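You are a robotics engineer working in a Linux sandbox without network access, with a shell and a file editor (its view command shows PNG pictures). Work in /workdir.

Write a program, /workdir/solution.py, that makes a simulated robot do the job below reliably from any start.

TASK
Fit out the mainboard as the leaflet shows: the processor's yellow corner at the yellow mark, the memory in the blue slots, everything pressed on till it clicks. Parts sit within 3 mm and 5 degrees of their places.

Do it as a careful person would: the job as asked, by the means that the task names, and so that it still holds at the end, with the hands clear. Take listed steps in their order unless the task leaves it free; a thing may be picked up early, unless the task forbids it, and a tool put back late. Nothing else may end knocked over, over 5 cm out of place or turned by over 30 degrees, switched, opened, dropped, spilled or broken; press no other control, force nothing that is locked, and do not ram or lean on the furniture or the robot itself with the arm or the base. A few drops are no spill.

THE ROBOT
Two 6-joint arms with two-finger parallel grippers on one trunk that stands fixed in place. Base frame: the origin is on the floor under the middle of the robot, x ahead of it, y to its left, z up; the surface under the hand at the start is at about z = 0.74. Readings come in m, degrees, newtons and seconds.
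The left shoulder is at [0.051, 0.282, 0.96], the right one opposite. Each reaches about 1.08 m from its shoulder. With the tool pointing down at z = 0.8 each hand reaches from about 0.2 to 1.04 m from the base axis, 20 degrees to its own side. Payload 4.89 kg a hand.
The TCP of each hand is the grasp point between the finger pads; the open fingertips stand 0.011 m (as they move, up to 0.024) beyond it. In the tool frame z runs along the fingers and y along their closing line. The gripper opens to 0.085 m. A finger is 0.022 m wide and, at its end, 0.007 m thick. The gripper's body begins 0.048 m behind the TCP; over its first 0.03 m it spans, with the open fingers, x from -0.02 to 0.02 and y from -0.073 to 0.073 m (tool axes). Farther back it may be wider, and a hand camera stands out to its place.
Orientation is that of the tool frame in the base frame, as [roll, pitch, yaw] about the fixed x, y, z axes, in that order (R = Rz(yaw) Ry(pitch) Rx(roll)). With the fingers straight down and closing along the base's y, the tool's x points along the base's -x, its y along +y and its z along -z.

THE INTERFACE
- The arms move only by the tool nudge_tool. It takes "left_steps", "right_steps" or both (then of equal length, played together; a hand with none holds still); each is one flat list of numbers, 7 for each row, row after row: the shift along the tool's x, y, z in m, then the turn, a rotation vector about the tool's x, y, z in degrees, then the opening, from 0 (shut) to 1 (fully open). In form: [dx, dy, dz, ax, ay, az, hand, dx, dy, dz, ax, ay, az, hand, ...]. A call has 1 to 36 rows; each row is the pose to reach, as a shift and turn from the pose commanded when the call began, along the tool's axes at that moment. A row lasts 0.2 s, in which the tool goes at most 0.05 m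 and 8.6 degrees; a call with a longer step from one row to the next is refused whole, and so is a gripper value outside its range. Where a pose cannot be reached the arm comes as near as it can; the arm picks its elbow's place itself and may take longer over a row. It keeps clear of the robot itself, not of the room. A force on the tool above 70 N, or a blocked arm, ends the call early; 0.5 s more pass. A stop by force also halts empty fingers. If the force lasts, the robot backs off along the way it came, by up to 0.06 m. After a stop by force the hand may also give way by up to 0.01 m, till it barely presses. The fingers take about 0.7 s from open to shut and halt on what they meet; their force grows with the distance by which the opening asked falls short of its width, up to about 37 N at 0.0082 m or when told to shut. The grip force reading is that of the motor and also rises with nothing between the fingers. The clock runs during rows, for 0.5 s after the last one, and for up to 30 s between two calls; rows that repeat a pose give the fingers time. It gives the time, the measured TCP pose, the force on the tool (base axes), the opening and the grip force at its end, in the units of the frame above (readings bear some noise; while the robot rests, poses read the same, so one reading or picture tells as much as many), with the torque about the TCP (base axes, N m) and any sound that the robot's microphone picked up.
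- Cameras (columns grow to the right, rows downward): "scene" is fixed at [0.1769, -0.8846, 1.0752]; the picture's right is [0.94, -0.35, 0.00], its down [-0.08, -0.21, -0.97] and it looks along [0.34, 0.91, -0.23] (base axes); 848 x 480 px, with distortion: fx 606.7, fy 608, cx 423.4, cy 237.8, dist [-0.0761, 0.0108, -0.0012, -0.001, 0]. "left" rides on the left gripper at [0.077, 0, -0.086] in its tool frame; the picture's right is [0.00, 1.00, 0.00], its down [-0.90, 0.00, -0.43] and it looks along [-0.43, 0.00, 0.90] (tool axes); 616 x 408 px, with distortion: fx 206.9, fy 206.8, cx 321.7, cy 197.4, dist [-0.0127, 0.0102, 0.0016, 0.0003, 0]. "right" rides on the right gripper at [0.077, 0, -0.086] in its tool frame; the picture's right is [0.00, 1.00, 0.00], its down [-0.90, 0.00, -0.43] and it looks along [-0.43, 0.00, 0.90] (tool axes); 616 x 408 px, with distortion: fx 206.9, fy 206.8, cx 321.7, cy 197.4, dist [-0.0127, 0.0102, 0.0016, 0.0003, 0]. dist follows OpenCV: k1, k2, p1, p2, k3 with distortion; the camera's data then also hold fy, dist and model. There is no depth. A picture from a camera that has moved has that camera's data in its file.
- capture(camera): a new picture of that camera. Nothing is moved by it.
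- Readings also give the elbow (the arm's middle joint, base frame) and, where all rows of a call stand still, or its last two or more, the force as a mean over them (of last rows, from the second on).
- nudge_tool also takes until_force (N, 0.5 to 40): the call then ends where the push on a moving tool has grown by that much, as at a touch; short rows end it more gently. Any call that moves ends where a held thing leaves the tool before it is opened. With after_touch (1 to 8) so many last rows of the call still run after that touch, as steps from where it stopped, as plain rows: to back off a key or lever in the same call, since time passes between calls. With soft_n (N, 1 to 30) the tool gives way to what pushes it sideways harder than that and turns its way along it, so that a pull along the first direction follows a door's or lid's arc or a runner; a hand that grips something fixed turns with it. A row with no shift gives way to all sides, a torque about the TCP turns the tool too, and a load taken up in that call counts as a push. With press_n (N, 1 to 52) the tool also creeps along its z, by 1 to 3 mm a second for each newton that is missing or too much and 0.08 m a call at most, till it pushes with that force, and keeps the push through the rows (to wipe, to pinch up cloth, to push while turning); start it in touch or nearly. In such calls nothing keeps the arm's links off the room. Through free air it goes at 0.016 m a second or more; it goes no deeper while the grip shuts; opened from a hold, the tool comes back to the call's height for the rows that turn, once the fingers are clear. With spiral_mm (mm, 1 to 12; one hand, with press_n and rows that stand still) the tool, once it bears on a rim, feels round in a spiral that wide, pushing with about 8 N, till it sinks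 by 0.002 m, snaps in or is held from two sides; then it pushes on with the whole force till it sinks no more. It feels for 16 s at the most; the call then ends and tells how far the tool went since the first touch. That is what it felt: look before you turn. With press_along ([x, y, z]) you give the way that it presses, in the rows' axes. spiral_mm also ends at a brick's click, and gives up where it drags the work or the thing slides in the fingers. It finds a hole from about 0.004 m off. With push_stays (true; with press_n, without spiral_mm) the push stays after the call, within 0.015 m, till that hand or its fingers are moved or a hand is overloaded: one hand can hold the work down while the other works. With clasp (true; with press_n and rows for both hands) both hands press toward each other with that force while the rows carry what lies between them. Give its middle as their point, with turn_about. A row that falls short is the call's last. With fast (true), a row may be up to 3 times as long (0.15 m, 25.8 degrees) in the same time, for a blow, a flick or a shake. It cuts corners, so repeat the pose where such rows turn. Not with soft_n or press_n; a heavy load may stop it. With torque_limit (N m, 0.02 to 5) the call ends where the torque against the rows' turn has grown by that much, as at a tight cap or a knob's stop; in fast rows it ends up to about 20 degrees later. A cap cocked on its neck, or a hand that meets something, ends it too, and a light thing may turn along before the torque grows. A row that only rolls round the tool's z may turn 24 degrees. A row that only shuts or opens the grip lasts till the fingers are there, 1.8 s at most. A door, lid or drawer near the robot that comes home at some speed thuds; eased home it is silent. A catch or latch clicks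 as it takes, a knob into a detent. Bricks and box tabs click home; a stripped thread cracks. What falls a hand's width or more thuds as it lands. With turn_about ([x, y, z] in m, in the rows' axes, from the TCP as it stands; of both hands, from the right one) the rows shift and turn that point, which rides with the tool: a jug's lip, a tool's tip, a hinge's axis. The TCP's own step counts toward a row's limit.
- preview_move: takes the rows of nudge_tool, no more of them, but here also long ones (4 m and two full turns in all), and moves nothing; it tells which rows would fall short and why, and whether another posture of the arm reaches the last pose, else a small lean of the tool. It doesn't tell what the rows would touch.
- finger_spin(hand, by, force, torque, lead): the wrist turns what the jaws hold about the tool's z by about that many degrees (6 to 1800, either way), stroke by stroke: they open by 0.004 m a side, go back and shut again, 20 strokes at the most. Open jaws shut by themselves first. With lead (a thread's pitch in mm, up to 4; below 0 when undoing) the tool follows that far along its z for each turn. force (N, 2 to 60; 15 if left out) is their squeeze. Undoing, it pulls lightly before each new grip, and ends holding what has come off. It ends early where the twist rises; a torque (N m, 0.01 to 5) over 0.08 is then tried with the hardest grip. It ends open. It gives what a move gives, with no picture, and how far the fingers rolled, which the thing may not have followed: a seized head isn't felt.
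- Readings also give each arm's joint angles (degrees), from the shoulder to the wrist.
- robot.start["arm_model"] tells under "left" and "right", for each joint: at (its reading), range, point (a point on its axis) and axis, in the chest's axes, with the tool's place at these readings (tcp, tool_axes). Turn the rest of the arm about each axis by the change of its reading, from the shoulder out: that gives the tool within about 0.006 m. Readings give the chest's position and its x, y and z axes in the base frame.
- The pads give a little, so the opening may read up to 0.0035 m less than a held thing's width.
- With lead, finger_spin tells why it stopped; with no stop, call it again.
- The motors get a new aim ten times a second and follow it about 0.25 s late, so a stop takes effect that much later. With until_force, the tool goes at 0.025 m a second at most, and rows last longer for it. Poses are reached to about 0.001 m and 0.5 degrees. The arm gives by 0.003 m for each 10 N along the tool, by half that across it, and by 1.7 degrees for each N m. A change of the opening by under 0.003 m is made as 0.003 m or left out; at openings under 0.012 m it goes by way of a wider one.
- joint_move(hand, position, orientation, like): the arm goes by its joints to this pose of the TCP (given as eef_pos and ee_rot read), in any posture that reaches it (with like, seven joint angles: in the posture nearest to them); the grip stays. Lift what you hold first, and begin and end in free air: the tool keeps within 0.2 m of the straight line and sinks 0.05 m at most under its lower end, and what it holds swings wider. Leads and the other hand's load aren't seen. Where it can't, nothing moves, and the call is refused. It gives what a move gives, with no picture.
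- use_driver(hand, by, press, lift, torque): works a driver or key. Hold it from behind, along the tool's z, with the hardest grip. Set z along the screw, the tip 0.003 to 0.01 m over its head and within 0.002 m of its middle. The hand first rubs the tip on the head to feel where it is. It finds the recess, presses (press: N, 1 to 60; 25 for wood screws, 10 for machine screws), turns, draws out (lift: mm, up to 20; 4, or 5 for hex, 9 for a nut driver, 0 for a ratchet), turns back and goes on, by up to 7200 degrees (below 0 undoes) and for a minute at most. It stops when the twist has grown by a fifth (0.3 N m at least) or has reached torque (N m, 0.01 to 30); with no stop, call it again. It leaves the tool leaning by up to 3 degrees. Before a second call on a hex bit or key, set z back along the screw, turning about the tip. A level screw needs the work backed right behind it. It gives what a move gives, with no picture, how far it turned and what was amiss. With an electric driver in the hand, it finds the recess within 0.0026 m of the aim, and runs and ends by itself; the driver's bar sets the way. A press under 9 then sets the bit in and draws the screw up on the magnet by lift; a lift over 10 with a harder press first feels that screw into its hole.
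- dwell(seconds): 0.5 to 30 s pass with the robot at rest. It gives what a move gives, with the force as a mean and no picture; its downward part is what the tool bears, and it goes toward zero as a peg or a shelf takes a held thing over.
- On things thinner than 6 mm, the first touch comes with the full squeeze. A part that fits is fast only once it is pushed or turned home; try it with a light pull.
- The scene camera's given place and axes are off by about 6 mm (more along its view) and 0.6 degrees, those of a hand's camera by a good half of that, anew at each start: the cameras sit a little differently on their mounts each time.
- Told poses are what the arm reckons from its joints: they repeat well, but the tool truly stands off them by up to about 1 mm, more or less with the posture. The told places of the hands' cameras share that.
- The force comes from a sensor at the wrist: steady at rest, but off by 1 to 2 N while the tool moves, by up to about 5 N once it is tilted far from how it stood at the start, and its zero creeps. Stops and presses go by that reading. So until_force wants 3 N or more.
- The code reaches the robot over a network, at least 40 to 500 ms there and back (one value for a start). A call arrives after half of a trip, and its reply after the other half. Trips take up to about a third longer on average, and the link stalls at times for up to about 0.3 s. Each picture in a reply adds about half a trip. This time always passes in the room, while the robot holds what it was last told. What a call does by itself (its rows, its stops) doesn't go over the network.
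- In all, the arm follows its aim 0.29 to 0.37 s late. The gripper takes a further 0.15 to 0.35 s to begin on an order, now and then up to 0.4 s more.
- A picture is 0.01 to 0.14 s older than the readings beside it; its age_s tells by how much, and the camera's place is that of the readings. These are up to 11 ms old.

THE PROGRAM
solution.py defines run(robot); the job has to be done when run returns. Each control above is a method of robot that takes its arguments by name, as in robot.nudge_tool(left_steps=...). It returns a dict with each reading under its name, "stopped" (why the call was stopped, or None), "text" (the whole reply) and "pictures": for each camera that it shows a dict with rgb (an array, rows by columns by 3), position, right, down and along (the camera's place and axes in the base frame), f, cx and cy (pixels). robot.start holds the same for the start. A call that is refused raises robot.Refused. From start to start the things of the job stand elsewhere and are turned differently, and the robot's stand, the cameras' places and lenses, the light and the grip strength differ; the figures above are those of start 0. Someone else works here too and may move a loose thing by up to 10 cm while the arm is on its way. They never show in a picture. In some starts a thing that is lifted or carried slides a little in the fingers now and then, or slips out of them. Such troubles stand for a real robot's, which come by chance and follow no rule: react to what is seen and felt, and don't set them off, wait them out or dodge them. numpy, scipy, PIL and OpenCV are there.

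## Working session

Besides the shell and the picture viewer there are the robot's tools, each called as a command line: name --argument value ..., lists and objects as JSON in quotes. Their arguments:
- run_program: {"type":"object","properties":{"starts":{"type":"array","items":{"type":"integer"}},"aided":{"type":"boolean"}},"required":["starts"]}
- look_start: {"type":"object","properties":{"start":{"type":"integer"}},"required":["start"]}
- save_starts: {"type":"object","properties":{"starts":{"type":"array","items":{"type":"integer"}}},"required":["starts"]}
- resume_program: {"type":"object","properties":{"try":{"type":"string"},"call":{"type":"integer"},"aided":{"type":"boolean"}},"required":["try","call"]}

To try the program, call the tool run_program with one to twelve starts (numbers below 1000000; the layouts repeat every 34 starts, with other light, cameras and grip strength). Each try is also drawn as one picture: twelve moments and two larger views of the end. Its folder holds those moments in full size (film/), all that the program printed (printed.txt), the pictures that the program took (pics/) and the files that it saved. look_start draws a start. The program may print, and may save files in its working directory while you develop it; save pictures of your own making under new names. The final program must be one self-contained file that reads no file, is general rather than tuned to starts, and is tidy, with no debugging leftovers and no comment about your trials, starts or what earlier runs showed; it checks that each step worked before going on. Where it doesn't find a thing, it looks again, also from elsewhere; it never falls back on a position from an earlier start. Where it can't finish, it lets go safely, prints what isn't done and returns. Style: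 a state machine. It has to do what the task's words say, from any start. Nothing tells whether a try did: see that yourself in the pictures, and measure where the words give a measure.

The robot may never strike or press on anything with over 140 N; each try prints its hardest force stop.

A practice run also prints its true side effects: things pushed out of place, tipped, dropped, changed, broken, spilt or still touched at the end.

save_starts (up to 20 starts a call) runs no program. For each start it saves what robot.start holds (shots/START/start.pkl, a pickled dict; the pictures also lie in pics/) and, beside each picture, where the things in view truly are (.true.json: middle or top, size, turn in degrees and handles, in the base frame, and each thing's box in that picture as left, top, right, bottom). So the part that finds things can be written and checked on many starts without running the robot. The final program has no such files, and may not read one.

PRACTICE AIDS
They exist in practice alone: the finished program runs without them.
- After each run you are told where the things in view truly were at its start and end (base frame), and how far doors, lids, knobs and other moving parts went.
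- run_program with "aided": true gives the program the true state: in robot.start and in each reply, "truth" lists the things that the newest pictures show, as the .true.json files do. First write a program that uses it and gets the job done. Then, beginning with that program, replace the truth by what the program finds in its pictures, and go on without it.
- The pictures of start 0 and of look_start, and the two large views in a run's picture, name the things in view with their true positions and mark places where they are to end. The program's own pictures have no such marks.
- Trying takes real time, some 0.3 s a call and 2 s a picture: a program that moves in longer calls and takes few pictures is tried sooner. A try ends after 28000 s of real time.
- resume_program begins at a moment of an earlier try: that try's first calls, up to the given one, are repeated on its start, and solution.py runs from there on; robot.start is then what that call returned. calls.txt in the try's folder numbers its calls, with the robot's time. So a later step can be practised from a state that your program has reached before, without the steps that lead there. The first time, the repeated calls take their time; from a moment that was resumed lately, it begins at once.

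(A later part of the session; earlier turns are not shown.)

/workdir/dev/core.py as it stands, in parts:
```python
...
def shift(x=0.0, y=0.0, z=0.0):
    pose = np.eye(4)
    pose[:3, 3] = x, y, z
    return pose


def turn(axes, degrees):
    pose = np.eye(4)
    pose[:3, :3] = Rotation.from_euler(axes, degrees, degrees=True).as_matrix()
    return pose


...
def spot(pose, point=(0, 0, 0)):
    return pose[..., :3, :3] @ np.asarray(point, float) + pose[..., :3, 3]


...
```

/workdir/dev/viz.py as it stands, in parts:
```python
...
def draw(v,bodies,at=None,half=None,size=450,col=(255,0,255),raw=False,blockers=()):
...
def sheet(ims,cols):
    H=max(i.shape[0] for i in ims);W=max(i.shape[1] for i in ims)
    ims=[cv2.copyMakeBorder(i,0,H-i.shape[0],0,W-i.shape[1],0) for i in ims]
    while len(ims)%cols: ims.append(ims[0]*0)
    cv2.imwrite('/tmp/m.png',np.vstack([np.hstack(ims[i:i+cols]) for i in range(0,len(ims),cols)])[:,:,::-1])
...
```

run_program --starts '[24,3,7,10,2,8]' --aided true

```text
start 24: the program ran to its end; ended at 2265 s after 1274 calls; force stops 0; side effects: none; picture: runs/013_start24/film.png
truly, at the start (base frame, m): processor middle [0.463, -0.149, 0.756], turned -90.0 degrees; processor heat sink middle [0.576, -0.187, 0.758], turned 136.0 degrees; coin cell middle [0.463, -0.209, 0.756], turned -90.0 degrees; push pin middle [0.573, -0.275, 0.762], turned -90.0 degrees; push pin middle [0.613, -0.275, 0.762], turned -90.0 degrees; push pin middle [0.653, -0.275, 0.762], turned -90.0 degrees; push pin middle [0.693, -0.275, 0.762], turned -90.0 degrees; cooler fan middle [0.711, -0.148, 0.747], turned -74.0 degrees; memory stick middle [0.673, 0.369, 0.76], turned -90.0 degrees; memory stick middle [0.673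, 0.333, 0.76], turned -90.0 degrees; memory stick middle [0.673, 0.297, 0.76], turned -90.0 degrees; memory stick middle [0.673, 0.261, 0.76], turned -90.0 degrees; red video card middle [0.524, 0.323, 0.784], turned -90.0 degrees; blue network card middle [0.466, 0.335, 0.784], turned -90.0 degrees; security module middle [0.468, 0.247, 0.757], turned -90.0 degrees; narrow heat sink middle [0.444, -0.072, 0.752], turned -115.0 degrees
truly, at the end (base frame, m): processor heat sink middle [0.648, 0.06, 0.786], turned 90.0 degrees; coin cell middle [0.536, -0.218, 0.742], turned -88.0 degrees; push pin middle [0.611, 0.023, 0.778], turned -59.0 degrees; push pin middle [0.611, 0.097, 0.778], turned -127.0 degrees; push pin middle [0.686, 0.023, 0.778], turned -143.0 degrees; push pin middle [0.686, 0.098, 0.779], turned -44.0 degrees; cooler fan middle [0.648, 0.06, 0.806], turned -90.0 degrees; memory stick middle [0.655, -0.233, 0.742], turned -90.0 degrees; memory stick middle [0.73, -0.109, 0.742], turned -90.0 degrees; memory stick middle [0.61, -0.141, 0.742], turned -90.0 degrees; memory stick middle [0.639, -0.171, 0.756], turned -90.0 degrees; red video card middle [0.557, 0.108, 0.803], turned -90.0 degrees; blue network card middle [0.515, 0.142, 0.803], turned -90.0 degrees; security module middle [0.509, 0.078, 0.776], turned -90.0 degrees; narrow heat sink middle [0.717, 0.087, 0.774], turned -90.0 degrees; narrow heat sink middle [0.717, 0.033, 0.774], turned -90.0 degrees
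memory stick, INSERT: it stands 5.4 mm above its seat
memory stick, INSERT: it stands 4.4 mm above its seat
memory stick, INSERT: it stands 5.0 mm above its seat
memory stick, INSERT: it stands 3.9 mm above its seat
memory stick, INSERT: it stands 5.2 mm above its seat
SKIP memory stick
memory stick, INSERT: it stands 5.9 mm above its seat
memory stick, INSERT: it stands 4.1 mm above its seat
memory stick, INSERT: it stands 4.7 mm above its seat
memory stick, INSERT: it stands 5.0 mm above its seat
memory stick, INSERT: it stands 5.5 mm above its seat
SKIP memory stick
memory stick, INSERT: it stands 5.1 mm above its seat
memory stick, INSERT: it stands 4.3 mm above its seat
memory stick, INSERT: it stands 5.2 mm above its seat
memory stick, INSERT: it stands 3.9 mm above its seat
memory stick, INSERT: it stands 3.6 mm above its seat
SKIP memory stick
memory stick, INSERT: it stands 5.2 mm above its seat
memory stick, INSERT: it stands 4.8 mm above its seat
memory stick, INSERT: it stands 5.0 mm above its seat
memory stick, INSERT: it stands 3.9 mm above its seat
memory stick, INSERT: it stands 5.2 mm above its seat
SKIP memory stick
security module, PICK: it does not come free
security module, PICK: it does not come free
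coin cell, MEASURE: it does not sit well in the fingers
coin cell, PICK: the fingers cannot get at it
coin cell, PICK: the fingers cannot get at it
coin cell, PICK: the fingers cannot get at it
coin cell, PICK: the fingers cannot get at it
SKIP coin cell
the mainboard is fitted out
calls 1274 time 2265.1

start 3: the program ran to its end; ended at 2972 s after 1562 calls; force stops 0; side effects: none; picture: runs/013_start3/film.png
truly, at the start (base frame, m): processor middle [0.456, -0.148, 0.756], turned -87.0 degrees; processor heat sink middle [0.571, -0.14, 0.758], turned 65.0 degrees; coin cell middle [0.463, -0.209, 0.756], turned -90.0 degrees; push pin middle [0.573, -0.275, 0.762], turned -90.0 degrees; push pin middle [0.613, -0.275, 0.762], turned -90.0 degrees; push pin middle [0.653, -0.275, 0.762], turned -90.0 degrees; push pin middle [0.693, -0.275, 0.762], turned -90.0 degrees; cooler fan middle [0.706, -0.168, 0.747], turned 77.0 degrees; memory stick middle [0.673, 0.369, 0.76], turned -90.0 degrees; memory stick middle [0.673, 0.333, 0.76], turned -90.0 degrees; memory stick middle [0.673, 0.297, 0.76], turned -90.0 degrees; memory stick middle [0.673, 0.261, 0.76], turned -90.0 degrees; red video card middle [0.524, 0.323, 0.784], turned -90.0 degrees; blue network card middle [0.466, 0.335, 0.784], turned -90.0 degrees; security module middle [0.468, 0.247, 0.757], turned -90.0 degrees; narrow heat sink middle [0.441, 0.078, 0.752], turned -36.0 degrees
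truly, at the end (base frame, m): processor middle [0.456, -0.148, 0.756], turned -87.0 degrees; processor heat sink middle [0.648, 0.06, 0.786], turned 90.0 degrees; coin cell middle [0.144, 0.079, 0.048], turned 159.0 degrees; push pin middle [0.611, 0.023, 0.779], turned -36.0 degrees; push pin middle [0.611, 0.098, 0.778], turned -116.0 degrees; push pin middle [0.686, 0.023, 0.778], turned -111.0 degrees; push pin middle [0.686, 0.098, 0.779], turned -68.0 degrees; cooler fan middle [0.648, 0.06, 0.806], turned -90.0 degrees; memory stick middle [0.655, 0.142, 0.772], turned -88.0 degrees; memory stick middle [0.656, 0.124, 0.773], turned -87.0 degrees; memory stick middle [0.61, -0.159, 0.742], turned -72.0 degrees; memory stick middle [0.655, -0.011, 0.778], turned -90.0 degrees; red video card middle [0.557, 0.108, 0.803], turned -90.0 degrees; blue network card middle [0.515, 0.142, 0.803], turned -90.0 degrees; security module middle [0.509, 0.078, 0.776], turned -90.0 degrees; narrow heat sink middle [0.717, 0.033, 0.774], turned -90.0 degrees
processor, LOCATE: it is not in sight
processor, LOCATE: it is not in sight
processor, LOCATE: it is not in sight
processor, LOCATE: it is not in sight
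processor, LOCATE: it is not in sight
SKIP processor
memory stick, INSERT: it stands 6.0 mm above its seat
memory stick, INSERT: it stands 6.1 mm above its seat
memory stick, INSERT: it slipped out of the fingers
memory stick, LOCATE: it is not in sight
memory stick, LOCATE: it is not in sight
SKIP memory stick
memory stick, INSERT: it stands 5.6 mm above its seat
memory stick, INSERT: it stands 4.0 mm above its seat
memory stick, INSERT: it stands 7.9 mm above its seat
memory stick, INSERT: it stands 5.6 mm above its seat
memory stick, INSERT: it stands 4.6 mm above its seat
SKIP memory stick
memory stick, INSERT: it stands 5.7 mm above its seat
memory stick, INSERT: it stands 5.8 mm above its seat
memory stick, INSERT: it slipped out of the fingers
memory stick, PICK: the fingers cannot get at it
memory stick, PICK: the fingers cannot get at it
SKIP memory stick
memory stick, MEASURE: it does not sit well in the fingers
memory stick, INSERT: it slipped out of the fingers
memory stick, PICK: the fingers cannot get at it
memory stick, PICK: the fingers cannot get at it
memory stick, PICK: the fingers cannot get at it
SKIP memory stick
security module, PICK: it does not come free
security module, PICK: it does not come free
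coin cell, MEASURE: it slipped out of the fingers
coin cell, PICK: the fingers cannot get at it
coin cell, PICK: the fingers cannot get at it
coin cell, PICK: the fingers cannot get at it
coin cell, PICK: the fingers cannot get at it
SKIP coin cell
the mainboard is fitted out
calls 1562 time 2971.9

start 7: the program ran to its end; ended at 2220 s after 1118 calls; force stops 0; side effects: none; picture: runs/013_start7/film.png
truly, at the start (base frame, m): processor middle [0.412, -0.149, 0.756], turned -88.0 degrees; processor heat sink middle [0.564, -0.155, 0.758], turned 4.0 degrees; coin cell middle [0.413, -0.209, 0.756], turned -90.0 degrees; push pin middle [0.523, -0.275, 0.762], turned -90.0 degrees; push pin middle [0.563, -0.275, 0.762], turned -90.0 degrees; push pin middle [0.603, -0.275, 0.762], turned -90.0 degrees; push pin middle [0.643, -0.275, 0.762], turned -90.0 degrees; cooler fan middle [0.418, -0.303, 0.747], turned 133.0 degrees; memory stick middle [0.623, 0.369, 0.76], turned -90.0 degrees; memory stick middle [0.623, 0.333, 0.76], turned -90.0 degrees; memory stick middle [0.623, 0.297, 0.76], turned -90.0 degrees; memory stick middle [0.623, 0.261, 0.76], turned -90.0 degrees; red video card middle [0.474, 0.323, 0.784], turned -90.0 degrees; blue network card middle [0.416, 0.335, 0.784], turned -90.0 degrees; security module middle [0.418, 0.247, 0.757], turned -90.0 degrees; narrow heat sink middle [0.363, 0.255, 0.752], turned 62.0 degrees
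truly, at the end (base frame, m): processor heat sink middle [0.598, 0.06, 0.786], turned 90.0 degrees; coin cell middle [0.463, 0.038, 0.766], turned -96.0 degrees; push pin middle [0.561, 0.023, 0.779], turned -42.0 degrees; push pin middle [0.561, 0.097, 0.779], turned -139.0 degrees; push pin middle [0.636, 0.022, 0.779], turned -114.0 degrees; push pin middle [0.636, 0.098, 0.779], turned -58.0 degrees; cooler fan middle [0.598, 0.06, 0.806], turned -90.0 degrees; memory stick middle [0.56, -0.11, 0.742], turned -90.0 degrees; memory stick middle [0.605, 0.132, 0.778], turned -90.0 degrees; memory stick middle [0.679, -0.156, 0.756], turned -90.0 degrees; memory stick middle [0.546, -0.156, 0.742], turned -90.0 degrees; red video card middle [0.507, 0.108, 0.803], turned -90.0 degrees; blue network card middle [0.465, 0.142, 0.803], turned -90.0 degrees; security module middle [0.459, 0.078, 0.776], turned -91.0 degrees; narrow heat sink middle [0.667, 0.087, 0.774], turned 90.0 degrees; narrow heat sink middle [0.667, 0.033, 0.774], turned -90.0 degrees
memory stick, INSERT: it stands 5.5 mm above its seat
memory stick, INSERT: it stands 4.9 mm above its seat
memory stick, INSERT: it stands 5.7 mm above its seat
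memory stick, INSERT: it stands 4.5 mm above its seat
memory stick, INSERT: it stands 4.8 mm above its seat
SKIP memory stick
memory stick, INSERT: it stands 5.1 mm above its seat
memory stick, INSERT: it stands 4.9 mm above its seat
memory stick, INSERT: it stands 5.7 mm above its seat
memory stick, INSERT: it stands 5.7 mm above its seat
memory stick, INSERT: it stands 5.6 mm above its seat
SKIP memory stick
memory stick, INSERT: it stands 5.6 mm above its seat
memory stick, INSERT: it stands 5.1 mm above its seat
memory stick, PICK: it is no longer where it was seen
memory stick, MEASURE: it does not sit well in the fingers
memory stick, PICK: the fingers cannot get at it
memory stick, PICK: the fingers cannot get at it
memory stick, PICK: the fingers cannot get at it
SKIP memory stick
security module, PICK: it does not come free
coin cell, PUSH_HOME: it is 0.4 mm above and 3.0 mm beside its place
coin cell, PICK: the fingers cannot get at it
coin cell, PICK: the fingers closed to 0.0 mm instead of 20 mm
coin cell, PICK: the fingers closed to 0.0 mm instead of 20 mm
coin cell, PICK: the fingers closed to 0.0 mm instead of 20 mm
SKIP coin cell
the mainboard is fitted out
calls 1118 time 2220.3

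start 10: the program ran to its end; ended at 2675 s after 1471 calls; force stops 0; side effects: none; picture: runs/013_start10/film.png
truly, at the start (base frame, m): processor middle [0.413, -0.199, 0.756], turned -90.0 degrees; processor heat sink middle [0.518, -0.184, 0.758], turned -103.0 degrees; coin cell middle [0.413, -0.259, 0.756], turned -90.0 degrees; push pin middle [0.523, -0.325, 0.762], turned -90.0 degrees; push pin middle [0.563, -0.325, 0.762], turned -90.0 degrees; push pin middle [0.603, -0.325, 0.762], turned -90.0 degrees; push pin middle [0.643, -0.325, 0.762], turned -90.0 degrees; cooler fan middle [0.721, -0.195, 0.747], turned 80.0 degrees; memory stick middle [0.623, 0.319, 0.76], turned -90.0 degrees; memory stick middle [0.623, 0.283, 0.76], turned -90.0 degrees; memory stick middle [0.623, 0.247, 0.76], turned -90.0 degrees; memory stick middle [0.623, 0.211, 0.76], turned -90.0 degrees; red video card middle [0.474, 0.273, 0.784], turned -90.0 degrees; blue network card middle [0.416, 0.285, 0.784], turned -90.0 degrees; security module middle [0.418, 0.197, 0.757], turned -90.0 degrees; narrow heat sink middle [0.4, 0.112, 0.752], turned -137.0 degrees
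truly, at the end (base frame, m): processor middle [0.621, -0.237, 0.742], turned -90.0 degrees; processor heat sink middle [0.598, 0.01, 0.786], turned -90.0 degrees; coin cell middle [0.436, -0.011, 0.757], turned -88.0 degrees; push pin middle [0.561, -0.027, 0.779], turned -43.0 degrees; push pin middle [0.561, 0.048, 0.778], turned -130.0 degrees; push pin middle [0.636, -0.027, 0.779], turned -116.0 degrees; push pin middle [0.636, 0.048, 0.779], turned -43.0 degrees; cooler fan middle [0.598, 0.01, 0.806], turned -90.0 degrees; memory stick middle [0.483, 0.037, 0.769], turned 156.0 degrees; memory stick middle [0.546, -0.25, 0.758], turned -90.0 degrees; memory stick middle [0.634, -0.191, 0.744], turned -180.0 degrees; memory stick middle [0.515, -0.193, 0.742], turned -46.0 degrees; red video card middle [0.507, 0.058, 0.803], turned -90.0 degrees; blue network card middle [0.462, 0.095, 0.804], turned -89.0 degrees; security module middle [0.459, 0.028, 0.776], turned -90.0 degrees; narrow heat sink middle [0.667, -0.017, 0.774], turned 90.0 degrees
processor, MEASURE: it does not sit well in the fingers
processor, PICK: the fingers closed to 0.0 mm instead of 32 mm
processor, PICK: the fingers closed to 0.0 mm instead of 32 mm
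processor, PICK: the fingers closed to 0.0 mm instead of 32 mm
SKIP processor
memory stick, INSERT: it stands 5.4 mm above its seat
memory stick, INSERT: it stands 5.7 mm above its seat
memory stick, INSERT: it stands 4.2 mm above its seat
memory stick, INSERT: it stands 4.2 mm above its seat
memory stick, INSERT: it stands 3.8 mm above its seat
SKIP memory stick
memory stick, INSERT: it stands 5.4 mm above its seat
memory stick, INSERT: it stands 5.5 mm above its seat
memory stick, INSERT: it stands 3.7 mm above its seat
memory stick, INSERT: it stands 5.1 mm above its seat
memory stick, INSERT: it stands 3.7 mm above its seat
SKIP memory stick
memory stick, INSERT: it stands 5.3 mm above its seat
memory stick, INSERT: it stands 5.5 mm above its seat
memory stick, INSERT: it stands 4.4 mm above its seat
memory stick, INSERT: it stands 5.2 mm above its seat
memory stick, INSERT: it stands 5.4 mm above its seat
SKIP memory stick
memory stick, INSERT: it stands 4.9 mm above its seat
memory stick, MEASURE: it does not sit well in the fingers
memory stick, MEASURE: stopped in row 8 (right hand): the held thing left the tool; the commanded pose is now the measured one
memory stick, MEASURE: it does not sit well in the fingers
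memory stick, PICK: the fingers cannot get at it
SKIP memory stick
security module, PICK: it does not come free
security module, PICK: it does not come free
coin cell, PUSH_HOME: it is 1.8 mm above and 3.4 mm beside its place
coin cell, PICK: the fingers cannot get at it
coin cell, PICK: the fingers cannot get at it
coin cell, LOCATE: it is not in sight
coin cell, LOCATE: it is not in sight
SKIP coin cell
the mainboard is fitted out
calls 1471 time 2675.4

start 2: the program ran to its end; ended at 2358 s after 1246 calls; force stops 0; side effects: none; picture: runs/013_start2/film.png
truly, at the start (base frame, m): processor middle [0.463, -0.199, 0.756], turned -90.0 degrees; processor heat sink middle [0.575, -0.191, 0.758], turned 123.0 degrees; coin cell middle [0.459, -0.262, 0.756], turned -89.0 degrees; push pin middle [0.573, -0.325, 0.762], turned -90.0 degrees; push pin middle [0.613, -0.325, 0.762], turned -90.0 degrees; push pin middle [0.653, -0.325, 0.762], turned -90.0 degrees; push pin middle [0.693, -0.325, 0.762], turned -90.0 degrees; cooler fan middle [0.789, -0.209, 0.747], turned -115.0 degrees; memory stick middle [0.673, 0.319, 0.76], turned -90.0 degrees; memory stick middle [0.673, 0.283, 0.76], turned -90.0 degrees; memory stick middle [0.673, 0.247, 0.76], turned -90.0 degrees; memory stick middle [0.673, 0.211, 0.76], turned -90.0 degrees; red video card middle [0.524, 0.273, 0.784], turned -90.0 degrees; blue network card middle [0.466, 0.285, 0.784], turned -90.0 degrees; security module middle [0.468, 0.197, 0.757], turned -90.0 degrees; narrow heat sink middle [0.405, 0.137, 0.752], turned -113.0 degrees
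truly, at the end (base frame, m): processor heat sink middle [0.648, 0.01, 0.786], turned 90.0 degrees; coin cell middle [0.487, -0.251, 0.746], turned -32.0 degrees; push pin middle [0.611, -0.027, 0.779], turned -47.0 degrees; push pin middle [0.611, 0.047, 0.779], turned -137.0 degrees; push pin middle [0.686, -0.028, 0.779], turned -120.0 degrees; push pin middle [0.686, 0.048, 0.779], turned -86.0 degrees; cooler fan middle [0.648, 0.01, 0.806], turned 90.0 degrees; memory stick middle [0.655, 0.098, 0.775], turned -90.0 degrees; memory stick middle [0.533, -0.158, 0.744], turned 90.0 degrees; memory stick middle [0.642, -0.238, 0.742], turned -89.0 degrees; memory stick middle [0.655, -0.063, 0.783], turned -90.0 degrees; red video card middle [0.557, 0.058, 0.803], turned -90.0 degrees; blue network card middle [0.515, 0.092, 0.803], turned -90.0 degrees; security module middle [0.509, 0.028, 0.776], turned -90.0 degrees; narrow heat sink middle [0.717, 0.037, 0.774], turned -90.0 degrees; narrow heat sink middle [0.717, -0.017, 0.774], turned 90.0 degrees
processor heat sink, INSERT: it stands 2.7 mm above its seat
memory stick, INSERT: it stands 5.3 mm above its seat
memory stick, INSERT: it stands 4.1 mm above its seat
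memory stick, INSERT: it stands 5.4 mm above its seat
memory stick, MEASURE: it slipped out of the fingers
memory stick, LOCATE: it is not in sight
SKIP memory stick
memory stick, MEASURE: it slipped out of the fingers
memory stick, INSERT: it stands 5.3 mm above its seat
memory stick, INSERT: it stands 5.5 mm above its seat
memory stick, INSERT: it stands 5.7 mm above its seat
memory stick, INSERT: it stands 5.1 mm above its seat
SKIP memory stick
memory stick, INSERT: it stands 5.9 mm above its seat
memory stick, INSERT: it stands 5.1 mm above its seat
memory stick, INSERT: it stands 3.9 mm above its seat
memory stick, INSERT: it stands 4.3 mm above its seat
memory stick, INSERT: it stands 4.4 mm above its seat
SKIP memory stick
memory stick, INSERT: it slipped out of the fingers
memory stick, PICK: the fingers cannot get at it
memory stick, PICK: the fingers cannot get at it
memory stick, PICK: the fingers cannot get at it
memory stick, PICK: the fingers cannot get at it
SKIP memory stick
security module, PICK: it does not come free
security module, PICK: it does not come free
coin cell, MEASURE: it slipped out of the fingers
coin cell, PICK: the fingers closed to 0.0 mm instead of 20 mm
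coin cell, PICK: the fingers closed to 0.0 mm instead of 20 mm
coin cell, PICK: the fingers closed to 0.0 mm instead of 20 mm
SKIP coin cell
network card, INSERT: it stands 8.6 mm above its seat
video card, INSERT: it stands 5.2 mm above its seat
the mainboard is fitted out
calls 1246 time 2357.5

start 8: the program ran to its end; ended at 2847 s after 1275 calls; force stops 0; side effects: none; picture: runs/013_start8/film.png
truly, at the start (base frame, m): processor middle [0.408, -0.204, 0.756], turned -79.0 degrees; processor heat sink middle [0.52, -0.197, 0.758], turned -91.0 degrees; coin cell middle [0.412, -0.256, 0.756], turned -86.0 degrees; push pin middle [0.523, -0.325, 0.762], turned -90.0 degrees; push pin middle [0.563, -0.325, 0.762], turned -90.0 degrees; push pin middle [0.603, -0.325, 0.762], turned -90.0 degrees; push pin middle [0.643, -0.325, 0.762], turned -90.0 degrees; cooler fan middle [0.632, -0.186, 0.747], turned 163.0 degrees; memory stick middle [0.623, 0.319, 0.76], turned -90.0 degrees; memory stick middle [0.623, 0.283, 0.76], turned -90.0 degrees; memory stick middle [0.623, 0.247, 0.76], turned -90.0 degrees; memory stick middle [0.623, 0.211, 0.76], turned -90.0 degrees; red video card middle [0.474, 0.273, 0.784], turned -90.0 degrees; blue network card middle [0.416, 0.285, 0.784], turned -90.0 degrees; security module middle [0.418, 0.197, 0.757], turned -90.0 degrees; narrow heat sink middle [0.386, -0.016, 0.752], turned 40.0 degrees
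truly, at the end (base frame, m): processor heat sink middle [0.598, 0.01, 0.786], turned -90.0 degrees; coin cell middle [0.56, -0.267, 0.742], turned -45.0 degrees; push pin middle [0.561, -0.027, 0.779], turned -57.0 degrees; push pin middle [0.561, 0.048, 0.778], turned -141.0 degrees; push pin middle [0.636, -0.028, 0.778], turned -131.0 degrees; push pin middle [0.636, 0.048, 0.778], turned -49.0 degrees; cooler fan middle [0.598, 0.01, 0.806], turned -90.0 degrees; memory stick middle [0.679, -0.226, 0.745], turned -72.0 degrees; memory stick middle [0.545, -0.161, 0.742], turned -90.0 degrees; memory stick middle [0.68, -0.206, 0.742], turned 103.0 degrees; memory stick middle [0.561, -0.238, 0.742], turned -109.0 degrees; red video card middle [0.507, 0.058, 0.803], turned -90.0 degrees; blue network card middle [0.465, 0.092, 0.803], turned -90.0 degrees; security module middle [0.459, 0.028, 0.776], turned -90.0 degrees; narrow heat sink middle [0.667, -0.017, 0.774], turned 90.0 degrees; narrow heat sink middle [0.667, 0.037, 0.774], turned 90.0 degrees
processor, PUSH_HOME: it is 0.7 mm above and 2.1 mm beside its place
memory stick, INSERT: it stands 5.8 mm above its seat
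memory stick, INSERT: it stands 5.5 mm above its seat
memory stick, INSERT: it stands 4.3 mm above its seat
memory stick, INSERT: it stands 5.7 mm above its seat
memory stick, INSERT: it stands 5.5 mm above its seat
SKIP memory stick
memory stick, INSERT: it stands 5.4 mm above its seat
memory stick, INSERT: it stands 5.4 mm above its seat
memory stick, INSERT: it stands 6.1 mm above its seat
memory stick, INSERT: it stands 6.7 mm above its seat
memory stick, INSERT: it stands 4.6 mm above its seat
SKIP memory stick
memory stick, INSERT: it stands 5.9 mm above its seat
memory stick, INSERT: it stands 4.4 mm above its seat
memory stick, INSERT: it stands 4.0 mm above its seat
memory stick, INSERT: it stands 5.5 mm above its seat
memory stick, INSERT: it stands 5.9 mm above its seat
SKIP memory stick
memory stick, MEASURE: it does not sit well in the fingers
memory stick, PICK: the fingers cannot get at it
memory stick, PICK: the fingers cannot get at it
memory stick, PICK: the fingers cannot get at it
memory stick, PICK: the fingers cannot get at it
SKIP memory stick
security module, PICK: it does not come free
security module, PICK: it does not come free
coin cell, INSERT: it does not meet its seat
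coin cell, INSERT: it does not meet its seat
coin cell, INSERT: it does not meet its seat
coin cell, INSERT: it does not meet its seat
coin cell, INSERT: it does not meet its seat
SKIP coin cell
the mainboard is fitted out
calls 1275 time 2846.5
```

```bash
sed -n 20,30p /tmp/ps.txt; cd /workdir/runs/013_start24; grep -n "== choose" trace.txt | awk '{printf "%s:%s ",$2,$3}'; echo; awk '/== locate memory/{f=1} f{print; n++} n>42{exit}' trace.txt | cut -c1-150
```

```text
 02:14:22 up  2:27,  0 users,  load average: 1.12, 0.49, 0.42
USER       PID %CPU %MEM    VSZ   RSS TTY      STAT START   TIME COMMAND
02:14:52
 02:14:52 up  2:28,  0 users,  load average: 0.68, 0.44, 0.41
USER       PID %CPU %MEM    VSZ   RSS TTY      STAT START   TIME COMMAND
61:98 98:191 136:259 167:314 198:372 229:428 260:482 290:535 318:584 349:646 382:706 557:999 732:1291 908:1584 1874:== 1983:== 2120:== 2193:== 2259:== 
 382    706 == locate memory stick
 390    720    refine [59.1 201.5 -16.9 y-0.1 t0.6] q0.45 moved 1.9 0.6
 390    720    refine [59.4 201.4 -16.3 y-0.1 t0.1] q0.43 moved 1.4 0.1
 390    720    end cpu 0.2 [59.4 201.4 -16.3 y-0.1 t0.1] truth-mine [ 0.4 -0.1  0.7] yaw 0.0 tilt 0.0
 390    720 == pick memory stick
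 390    720    plan_route l(w1.3 o23 y-0 t0 c0.0+0.0)=>l(w1.3 o5 y-0 t0 c0.1+0.0)
 392    722    refine [59.4 200.8 -16.3 y-0.0 t0.1] q0.45 moved 0.5 0.1
 396    730    feel l 45 5N -> False [59.1 200.5 31.6 y0.0 t0.1] F[-0.1  0.2  0.2] w23.2 clicks 1
 397    731    grip l 0.0 -> 3.4 F[-0.1  0.4  0. ]
 398    734    feel l 30 18N -> False [59.5 200.5 61.7 y0.0 t0.1] F[ 0.   0.1 -0.9] w3.4 clicks 1
 398    734    end cpu 0.3 [59.8 200.8 13.8 y-0.1 t0.1] truth-mine [-0.   0.4  0.6] yaw 0.0 tilt 1.0
 398    734 == measure memory stick
 403    743    register [ 0.2  0.6 -0.1]
 403    743    register [-0.5  0.4 -0.5]
 404    746    plan_route l(w3.4 o7 y-0 t0 c0.1+0.0)=>l(w3.4 o7 y-0 t0 c0.1+0.0)
 404    746    end cpu 0.5 [-65.5 0.5 89.7 y-35.2 t0.1] truth-mine [ 0.4  0.1 -0.3] yaw -35.0 tilt 0.0
 404    746    inhand change [-0.7  0.1  0.7  0.1  0.2 -0. ] q 0.36
 404    746 == insert memory stick
 407    751    register [-0.4 -0.1  0.1]
 411    758    feel l 25 9N -> True [42.4 -72.5 55.0 y0.2 t0.6] F[-1.  -0.3 -0.1] w3.4 clicks 1
 412    759 !! Setback('it stands 5.4 mm above its seat')  ['[42.7 -72.4 63.6 y0.2 t0.6]', '[-187.4 -541.6 240.9 y0.3 t0.3]']
 412    759    end cpu 0.1 [42.4 -72.4 16.4 y0.0 t0.4] truth-mine [ 0.9 -0.6 -0. ] yaw 0.0 tilt 1.0
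 412    759 == recover memory stick
 413    761    feel l 25 18N -> False [43.0 -72.8 88.5 y0.2 t0.6] F[ 0.  -0.3 -1. ] w3.4 clicks 1
 413    761    end cpu 0.0 [42.7 -72.8 41.3 y0.0 t0.4] truth-mine [ 0.6 -0.2  0.1] yaw 0.0 tilt 1.0
 413    761 == measure memory stick
 418    769    register [ 0.2  0.3 -0.2]
 418    769    register [-0.7  0.5 -0.4]
 419    773    plan_route l(w3.4 o7 y-0 t0 c0.1+0.0)=>l(w3.4 o7 y-0 t0 c0.1+0.0)
 419    773    end cpu 0.4 [-63.8 1.1 89.7 y-35.4 t0.5] truth-mine [ 0.8 -0.5 -0.3] yaw -36.0 tilt 0.0
 419    773    inhand change [ 0.1  0.1  0.2  0.2 -0.1 -0. ] q 0.36
 419    773 == insert memory stick
 422    778    register [-0.4 -0.1  0.1]
 426    784    feel l 25 9N -> True [42.1 -73.2 55.0 y0.4 t0.5] F[-0.3 -0.2 -0.4] w3.4 clicks 1
 431    792    feel l 25 9N -> True [42.8 -72.6 55.5 y-0.1 t0.5] F[-0.3 -0.1  0.6] w3.4 clicks 1
 436    799    feel l 25 9N -> True [42.6 -72.1 55.4 y0.4 t0.5] F[ 0.3 -0.1 -0.1] w3.4 clicks 1
 441    807    feel l 25 9N -> True [42.3 -71.7 55.1 y0.0 t0.4] F[-0.7 -0.3  0. ] w3.4 clicks 1
 446    814    feel l 25 9N -> True [42.6 -73.5 54.0 y-0.1 t0.4] F[-0.1 -0.3  1.1] w3.4 clicks 1
 447    816 !! Setback('it stands 4.4 mm above its seat')  ['[42.4 -73.4 61.6 y-0.1 t0.4]', '[-187.4 -541.4 240.5 y0.5 t0.3]']
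 447    816    end cpu 0.1 [42.2 -73.1 14.6 y-0.3 t0.0] truth-mine [ 1.1  0.2 -0.2] yaw 0.0 tilt 0.0
 447    816 == recover memory stick
 448    818    feel l 25 18N -> False [42.5 -73.4 86.6 y-0.1 t0.4] F[-0.2 -0.1 -0.8] w3.4 clicks 1
 448    818    end cpu 0.0 [42.3 -73.1 39.6 y-0.3 t0.0] truth-mine [ 1.  -0.8 -0.2] yaw 0.0 tilt 0.0
```

```bash
cd /workdir/runs; grep -n -i -B1 -A14 "mem" 007_start24/printed.txt | cut -c1-200 | head -50; for s in 24 3 7 10 2 8; do echo $s; grep -A8 "== insert" 013_start$s/trace.txt | grep -v "memory" | awk '/== insert/{n=$5" "$6; k=0} /feel/{k++; if(k<=2 && n!=""){gsub(/\[/,"");printf "%s%s", (k==1? " | " n " ":"/"), $11; if(k==2)n=""}}'; echo; done
```

```text
1-===== chipset heat sink
2:['proc', 'proc', 'coin', 'push', 'push', 'push', 'push', 'cool', 'memo', 'memo', 'memo', 'memo', 'red ', 'blue', 'secu', 'narr']
3-down right t 218.2 p [ 0.4581 -0.2961  0.7718] err [0.3 0.2 1.6] [-0.2  0.1 -0. ] f [0.9 0.2 0.3] m [-0.04  0.12  0.01] w 0.0502 0.0 None []
4-shut right t 220.3 p [ 0.4578 -0.296   0.7711] err [-0.3  0.1 -0.7] [0. 0. 0.] f [ 0.9 -0.4  0.6] m [0.06 0.14 0.01] w 0.0361 37.3 None []
5-lift right t 222.1 p [ 0.4576 -0.296   0.7915] err [-0.5  0.1 -0.3] [0. 0. 0.] f [ 0.7 -0.2 -0.2] m [ 0.03  0.1  -0.01] w 0.0361 37.6 None []
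6-over right t 227.3 p [ 0.5351 -0.0235  0.8127] err [ 0.1 -0.2 -0.1] [ 0.4 -0.2 -0.3] f [ 1.  -0.5  0.2] m [0.06 0.15 0.02] w 0.0361 36.5 None []
7-aim z 0.7928338865809577
8-touch right t 232.4 p [ 0.535  -0.0232  0.7945] err [0.  0.1 5.7] [ 0.3 -0.1 -0.3] f [ 0.7 -0.5  1.7] m [0.07 0.09 0.03] w 0.0361 37.6 stopped in row 22 (right hand): the force on the tool changed b
9-press right t 235.1 p [ 0.535  -0.0232  0.793 ] err [ 0.   0.1 25.2] [-0.  -0.2  0.1] f [0.2 0.1 2. ] m [-0.03  0.    0.05] w 0.0361 37.9 stopped in row 11 (right hand): the force on the tool change
10-open right t 236.2 p [ 0.535  -0.0231  0.793 ] err [0.  0.1 0. ] [-0.5  0.2 -0. ] f [ 0.4 -0.6  0.9] m [0.06 0.06 0.01] w 0.0448 0.0 None []
11-up right t 238.3 p [ 0.5346 -0.0234  0.8228] err [-0.4 -0.2 -0.2] [-0.5  0.2 -0. ] f [ 0.4 -0.3 -0.1] m [0.04 0.08 0.  ] w 0.0448 0.1 None []
12-===== narrow heat sink
13:['proc', 'proc', 'coin', 'push', 'push', 'push', 'push', 'cool', 'memo', 'memo', 'memo', 'memo', 'red ', 'blue', 'secu', 'narr']
14-down right t 245.1 p [ 0.444  -0.0721  0.7781] err [ 0.4 -0.6  0.6] [-0.3  0.   0. ] f [ 1.2 -0.6  0.8] m [0.09 0.19 0.03] w 0.0255 0.0 None []
15-shut right t 246.6 p [ 0.4439 -0.0721  0.7782] err [ 0.3 -0.6  0.7] [-0.4  0.1  0. ] f [ 1.1 -0.2  1. ] m [0.01 0.19 0.03] w 0.0141 37.3 None []
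16-   TRUE narrow heat sink [-169.  -132.7  752. ] -114.0 0 [0.74, 0.764] [0.044, 0.014, 0.024]
17-lift right t 248.3 p [ 0.4439 -0.0723  0.7981] err [ 0.3 -0.8  0.6] [-0.3  0.   0. ] f [ 0.6 -0.8 -0.3] m [ 0.08  0.08 -0.02] w 0.0141 37.5 None []
18-   TRUE narrow heat sink [-169.  -132.7  855. ] -114.0 0 [0.843, 0.867] [0.044, 0.014, 0.024]
19- right t 252.0 p [0.7173 0.0348 0.878 ] err [ 0.3  1.1 -2. ] [-0.1  0.4  0.3] f [ 0.1 -0.9 -0.4] m [0.11 0.02 0.03] w 0.0141 38.0 None []
20-over right t 253.1 p [0.7173 0.0328 0.8212] err [ 0.3 -0.9  1.1] [ 0.1 -0.1 -0.1] f [ 0.1 -0.8  0.1] m [0.12 0.03 0.02] w 0.0141 38.1 None []
21-   TRUE narrow heat sink [104.  -27.7 795. ] -90.0 1 [0.783, 0.807] [0.044, 0.014, 0.024]
22-aim z 0.8000804314527997
23-touch right t 258.3 p [0.7172 0.033  0.8013] err [ 0.2 -0.7  5.2] [ 0.1 -0.1 -0.1] f [ 0.9 -0.2  1. ] m [0.03 0.13 0.03] w 0.0141 37.9 stopped in row 23 (right hand): the force on the tool changed 
24-   TRUE narrow heat sink [104.  -27.7 775. ] -90.0 1 [0.763, 0.788] [0.044, 0.014, 0.024]
25-press right t 261.4 p [0.7172 0.0327 0.8002] err [ 0.2 -1.  25.1] [-0.2 -0.3  0. ] f [ 0.  -0.9  2.9] m [0.11 0.05 0.  ] w 0.0141 37.6 stopped in row 13 (right hand): the force on the tool changed 
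26-   TRUE narrow heat sink [104.  -27.7 774. ] -90.0 0 [0.762, 0.786] [0.044, 0.014, 0.024]
27-open right t 262.7 p [0.7166 0.0334 0.799 ] err [-0.6  0.7 -1.2] [0. 0. 0.] f [ 0.3 -0.2  0.8] m [0.01 0.05 0.01] w 0.0201 0.0 None []
--
30-===== narrow heat sink
31:['proc', 'proc', 'coin', 'push', 'push', 'push', 'cool', 'memo', 'memo', 'memo', 'memo', 'red ', 'blue', 'secu', 'narr', 'narr']
32-down left t 278.1 p [0.434  0.1065 0.7775] err [-0.5  0.2  0. ] [-0.2 -0.1 -0.1] f [0.2 0.3 0.5] m [-0.05  0.03  0.01] w 0.0258 0.1 None []
33-shut left t 279.4 p [0.434  0.1064 0.7775] err [-0.5  0.1  0. ] [-0.2 -0.1 -0.1] f [ 0.3 -0.1  0.6] m [-0.01  0.02  0.02] w 0.0141 37.7 None []
34-   TRUE narrow heat sink [-179.    45.3  752. ] -113.0 0 [0.74, 0.764] [0.044, 0.014, 0.024]
35-lift left t 281.1 p [0.4339 0.1065 0.797 ] err [-0.6  0.2 -0.5] [-0.2 -0.1 -0.1] f [ 0.   0.2 -0.7] m [ 0.    0.   -0.01] w 0.0141 37.7 None []
36-   TRUE narrow heat sink [104.  -27.7 774. ] -90.0 0 [0.762, 0.786] [0.044, 0.014, 0.024]
37-over left t 285.8 p [0.7168 0.0879 0.8195] err [-0.2  0.2 -0.6] [-0.  -0.1 -0. ] f [-0.3  0.3  0.3] m [-0.03 -0.01  0.02] w 0.0141 37.6 None []
38-   TRUE narrow heat sink [104.  -27.7 774. ] -90.0 0 [0.762, 0.786] [0.044, 0.014, 0.024]
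39-aim z 0.8000804314527997
40-touch left t 291.1 p [0.7169 0.0876 0.8006] err [-0.1 -0.1  4.5] [-0.  -0.1 -0. ] f [0.2 0.2 1. ] m [-0.04  0.04  0.  ] w 0.0141 37.9 stopped in row 23 (left hand): the force on the tool changed by
41-   TRUE narrow heat sink [104.  -27.7 774. ] -90.0 0 [0.762, 0.786] [0.044, 0.014, 0.024]
42-press left t 294.1 p [0.7165 0.0871 0.7994] err [-0.5 -0.6 24.3] [-0.1 -0.1  0. ] f [-1.5  0.7  3.2] m [-0.08 -0.05 -0.01] w 0.0141 38.4 stopped in row 12 (left hand): the force on the tool changed
43-   TRUE narrow heat sink [104.  -27.7 774. ] -90.0 0 [0.762, 0.786] [0.044, 0.014, 0.024]
44-open left t 295.4 p [0.7169 0.0881 0.7982] err [ 0.4  1.  -1.2] [0. 0. 0.] f [-0.2  0.2  0.5] m [-0.03 -0.04  0.01] w 0.0201 0.0 None []
45-up left t 297.7 p [0.7165 0.088  0.8286] err [ 0.   0.9 -0.8] [0. 0. 0.] f [-0.2  0.6 -0.5] m [-0.06 -0.01  0.  ] w 0.0201 0.1 None []
46-   TRUE narrow heat sink [104.  -27.7 774. ] -90.0 0 [0.762, 0.786] [0.044, 0.014, 0.024]
47:===== memory stick
48:['proc', 'proc', 'coin', 'push', 'push', 'push', 'push', 'cool', 'memo', 'memo', 'memo', 'memo', 'red ', 'blue', 'secu', 'narr']
49-down left t 305.1 p [0.6738 0.2612 0.7876] err [0.8 0.5 0.2] [ 0.3  0.2 -0.1] f [-0.6  0.8  0.4] m [-0.1  -0.08  0.01] w 0.016 0.0 None []
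50-shut left t 306.6 p [0.6737 0.2608 0.7875] err [0.7 0.1 0.1] [ 0.2  0.2 -0. ] f [-0.4 -1.2  0.3] m [-0.11 -0.05  0.02] w 0.0034 33.7 None []
51:   TRUE memory stick [ 60.  200.3 760. ] -90.0 1 [0.744, 0.775] [0.004, 0.133, 0.031]
24
 | processor  27.9/72.6 | processor heat 38.5/37.5 | push pin 52.8/42.7 | push pin 52.8/42.3 | push pin 53.2/41.5 | push pin 53.0/43.3 | cooler fan 61.2/59.9 | square heat 32.7/31.2 | narrow heat 38.5/37.2 | narrow heat 38.8/37.6 | security module 40.7/36.5 | network card 64.9/64.9 | video card 67.8/66.5
3
 | processor heat 39.7/31.3 | push pin 53.2/40.9 | push pin 53.9/41.2 | push pin 52.6/39.9 | push pin 52.7/39.6 | cooler fan 63.3/61.7 | square heat 33.4/29.0 | narrow heat 39.4/37.3 | narrow heat 39.2/36.2 | security module 41.0/34.0 | network card 64.9/64.7 | video card 68.4/67.1
7
 | processor  28.0/72.8 | processor heat 39.0/38.4 | push pin 53.2/46.3 | push pin 53.3/48.1 | push pin 53.5/48.0 | push pin 52.7/41.7 | cooler fan 61.2/59.9 | square heat 33.0/31.5 | narrow heat 39.7/38.5 | narrow heat 39.1/37.8 | security module 42.0/40.1 | coin cell 28.8/73.5 | network card 64.5/64.5 | video card 68.4/67.1
10
 | processor heat 38.3/31.3 | push pin 52.7/40.2 | push pin 52.4/40.0 | push pin 52.3/39.7 | push pin 53.4/40.6 | cooler fan 60.3/52.8 | square heat 33.2/28.7 | narrow heat 39.9/31.4 | narrow heat 39.2/31.3 | security module 42.2/36.7 | coin cell 33.4/78.4 | network card 65.0/64.5 | video card 67.5/66.5
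2
 | processor  27.7/72.3 | processor heat 41.8/74.7 | processor heat 43.7/34.3 | push pin 51.9/40.1 | push pin 52.1/40.7 | push pin 52.9/39.6 | push pin 53.6/40.7 | cooler fan 61.1/59.4 | square heat 34.2/29.1 | narrow heat 39.4/37.9 | narrow heat 38.2/36.5 | security module 41.5/38.4 | network card 86.5/119.5 | network card 86.5/79.0 | video card 73.8/107.0 | video card 70.7/69.6
8
 | processor  28.1/72.9 | processor  28.0/72.9 | processor heat 38.4/37.4 | push pin 52.5/41.5 | push pin 53.7/41.6 | push pin 52.8/41.8 | push pin 53.8/42.1 | cooler fan 60.4/58.9 | square heat 34.0/31.7 | narrow heat 39.9/38.7 | narrow heat 38.5/37.3 | security module 41.2/38.6 | coin cell 31.4/57.0 | coin cell 31.2/56.4 | coin cell 32.0/57.1 | coin cell 32.0/57.2 | coin cell 30.0/7.2 | network card 66.4/65.4 | video card 67.6/66.7
```

```bash
cd /workdir/runs; sed -n 54,62p 007_start24/printed.txt | cut -c1-140; for s in 3 10; do echo "--- $s"; awk '/== locate processor/{f=1} f{print; n++} n>26{exit}' 013_start$s/trace.txt | grep -v register | cut -c1-150; done
```

```text
over left t 319.8 p [ 0.6558 -0.0299  0.825 ] err [ 0.8  0.4 -0.5] [ 0.3  0.1 -0.1] f [-0.2  0.3  0.7] m [-0.01  0.    0.01] w 0.0034 33.1 N
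   TRUE memory stick [ 43.  -89.7 797. ] -90.0 0 [0.782, 0.813] [0.004, 0.133, 0.031]
aim z 0.805493379409127
touch left t 324.4 p [ 0.6556 -0.0299  0.8096] err [0.6 0.4 8.1] [ 0.3  0.1 -0.1] f [0.3 0.4 1.3] m [-0.05  0.06  0.  ] w 0.0034 33.5 stoppe
   TRUE memory stick [ 42.  -89.7 782. ] -90.0 0 [0.766, 0.797] [0.004, 0.133, 0.031]
press left t 327.2 p [ 0.6553 -0.0311  0.8055] err [ 0.3 -0.8 25. ] [-0.2 -0.1  0.1] f [0.7 0.3 1.1] m [-0.08  0.01  0.01] w 0.0034 33.7 sto
   TRUE memory stick [ 42.  -91.7 778. ] -90.0 0 [0.763, 0.794] [0.004, 0.133, 0.031]
open left t 328.7 p [ 0.655  -0.0297  0.8053] err [-0.3  1.4 -0.2] [ 0.2  0.3 -0. ] f [-0.1  0.7  0.6] m [-0.06  0.01  0.  ] w 0.0099 0.1 No
up left t 330.8 p [ 0.6548 -0.0295  0.8351] err [-0.5  1.6 -0.4] [ 0.2  0.3 -0. ] f [-0.4  0.8 -0.1] m [-0.07 -0.06  0.01] w 0.0099 0.0 None
--- 3
  87    167 == locate processor
  94    182    refine [-157.9 -207.4 -5.0 y2.5 t0.8] q0.29 moved 7.9 2.7
  94    182    refine [-157.8 -207.3 -5.3 y2.6 t0.0] q0.29 moved 7.9 2.6
  94    182    search [-157.8 -207.3 -5.4 y2.6 t0.0] q0.29
  94    182    search [-157.9 -207.4 -5.0 y2.5 t0.8] q0.29
 100    198    refine [-158.0 -207.3 -4.6 y2.6 t1.2] q0.31 moved 0.4 0.4
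 100    198    refine [-158.0 -207.3 -5.0 y2.6 t0.0] q0.30 moved 0.6 0.1
 106    205    search [-157.9 -207.4 -6.0 y2.6 t0.1] q0.22
 106    205    search [-56.0 -90.9 23.9 y97.2 t90.7] q0.17
 112    228    search [-157.8 -207.3 -5.9 y2.6 t0.2] q0.22
 112    228    search [-157.9 -207.5 -5.2 y3.0 t3.0] q0.23
 118    251    refine [-158.0 -207.2 -4.7 y2.7 t0.4] q0.30 moved 0.6 2.6
 118    251    refine [-158.0 -207.2 -5.1 y2.8 t0.0] q0.29 moved 0.6 0.2
 143    282    search [-155.5 -225.1 -19.6 y92.8 t0.1] q0.08
 143    282    search [-157.9 -207.1 -5.2 y2.3 t1.6] q0.30
 150    322    refine [-157.9 -207.5 -4.7 y2.7 t1.6] q0.30 moved 0.6 2.9
 150    322    refine [-157.9 -207.4 -5.1 y2.8 t0.0] q0.29 moved 0.6 0.5
 150    322 !! Setback('it is not in sight')  ['[-192.6 420.3 239.9 y0.2 t0.2]', '[-162.5 -207.1 82.5 y-0.3 t0.3]']
 150    322    end cpu 182.3 [-150.6 -210.4 -5.6 y-0.0 t0.0] truth-mine [-6.6  2.5 -1.4] yaw 3.0 tilt 0.0
 150    322 == recover processor
 151    323    grip r 85.3 -> 85.3 F[ 0.6  0.4 -0.5]
 152    326    feel r 45 20N -> False [-162.7 -207.2 127.5 y-0.3 t0.3] F[1.1 0.5 0.5] w85.3 clicks 0
 152    326    end cpu 0.0 [-150.6 -210.4 -5.6 y-0.0 t0.0] truth-mine [-6.6  2.5 -1.4] yaw 3.0 tilt 0.0
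 152    326 == locate processor
 158    332    refine [-158.0 -207.2 -4.4 y2.6 t0.3] q0.30 moved 8.2 2.6
 158    332    refine [-158.0 -207.2 -5.0 y2.5 t0.0] q0.29 moved 8.1 2.5
 158    332    search [-158.0 -207.2 -4.9 y2.6 t0.0] q0.30
--- 10
  61    102 == locate processor
  68    141    refine [-150.5 -208.9 -5.6 y0.1 t3.4] q0.51 moved 1.3 3.4
  68    141    refine [-150.4 -208.9 -5.7 y0.1 t0.1] q0.49 moved 1.3 0.3
  68    141    end cpu 0.3 [-150.4 -208.9 -5.7 y0.1 t0.1] truth-mine [ 0.  -0.2 -0.6] yaw 0.0 tilt 0.0
  68    141 == pick processor
  68    141    plan_route r(w37.5 o60 y0 t0 c0.0+0.0)=>r(w37.5 o46 y0 t0 c1.0+0.0)
  70    143    refine [-150.8 -208.8 -5.7 y0.1 t0.1] q0.47 moved 0.3 0.0
  74    151    feel r 45 5N -> False [-150.9 -208.9 14.4 y-0.1 t0.1] F[0.3 0.  0. ] w59.2 clicks 0
  75    153    grip r 0.0 -> 37.6 F[0.3 0.  0.2]
  76    155    feel r 30 18N -> False [-151.0 -209.0 44.9 y-0.1 t0.1] F[ 0.7  0.1 -1.1] w37.6 clicks 0
  76    155    end cpu 0.4 [-150.9 -208.9 24.7 y0.1 t0.1] truth-mine [ 0.4 -0.1 -0. ] yaw 0.0 tilt 1.0
  76    155 == measure processor
  82    167    plan_route NONE
  84    181    feel r 115 5N -> True [56.7 -247.4 2.9 y0.2 t0.4] F[ 1.  -0.2  0.3] w37.6 clicks 0
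  85    182    grip r 51.6 -> 51.6 F[ 0.7 -0.3  0.2]
  86    185    feel r 45 20N -> False [56.6 -247.6 47.6 y0.2 t0.4] F[ 0.1 -0.4 -0.9] w51.6 clicks 0
  86    185 !! Setback('it does not sit well in the fingers')  ['[-143.4 469.4 240.7 y0.2 t0.2]', '[56.6 -247.6 47.6 y0.2 t0.4]']
  86    185    end cpu 1.5 [57.0 -247.5 -17.0 y0.4 t0.0] truth-mine [ 0.5 -0.1 -3.4] yaw 0.0 tilt 0.0
  86    185 == recover processor
  87    186    grip r 51.6 -> 51.6 F[ 0.2 -0.4 -0.6]
  88    189    feel r 45 20N -> False [56.6 -247.4 92.2 y0.2 t0.4] F[ 0.6 -0.4 -0.6] w51.6 clicks 0
  88    189    end cpu 0.0 [57.0 -247.5 -5.7 y0.1 t0.1] truth-mine [  0.5  -0.1 -14.6] yaw 0.0 tilt 0.0
  88    189 == locate processor
  94    195    refine [57.4 -247.4 -20.3 y0.2 t2.9] q0.53 moved 14.6 2.8
  94    195    refine [55.3 -245.1 -5.9 y0.4 t0.0] q0.15 moved 3.0 0.3
```

```bash
cd /workdir/dev; head -24 ../runs/013_start3/trace.txt | cut -c1-120 | grep search; ./py <<'EOF'
ims=[]
for s in (3,10,8):
    R=Run('013_start%d'%s)
    for v in R.tag('locate')[:3]:
        b=v.l['board'];p=b@shift(*{3:(-157.8,-207.3,-5.3),10:(-150.4,-208.9,-5.7),8:(-155,-215,-5.6)}[s])@turn('z',{3:2.6,10:0,8:11}[s])
        ims.append(draw(v,[],spot(p),40,300))
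    print(v.l['gains'])
sheet(ims,3)
EOF
```

```text
   6      8    search [611.2 61.1 762.7 y-0.2 t0.4] q0.29
  61    103    search [236.3 -22.1 -19.4 y5.7 t0.9] q0.50
  61    103    search [-115.2 254.9 -20.2 y-0.0 t0.8] q0.46
  61    103    search [60.3 256.6 -19.8 y-0.0 t0.6] q0.43
  61    103    search [19.8 -335.1 -21.1 y180.0 t0.3] q0.54
  61    103    search [-150.6 -234.4 -19.2 y-0.0 t0.5] q0.36
  61    103    search [-43.0 -199.7 -20.8 y64.9 t0.6] q0.47
  61    103    search [92.2 -228.3 -21.0 y167.3 t0.5] q0.51
  61    103    search [-135.9 -350.5 -20.8 y103.5 t0.2] q0.26
  61    103    search [-179.8 91.2 -20.6 y44.4 t0.1] q0.61
  61    103    search [-171.7 17.8 -21.0 y-127.0 t0.2] q0.54
  87    167    search [-135.0 -350.4 -24.7 y-77.5 t0.0] q0.44
[0.77 0.77 0.78]
[0.95 0.9  0.87]
[0.91 0.86 0.84]
```

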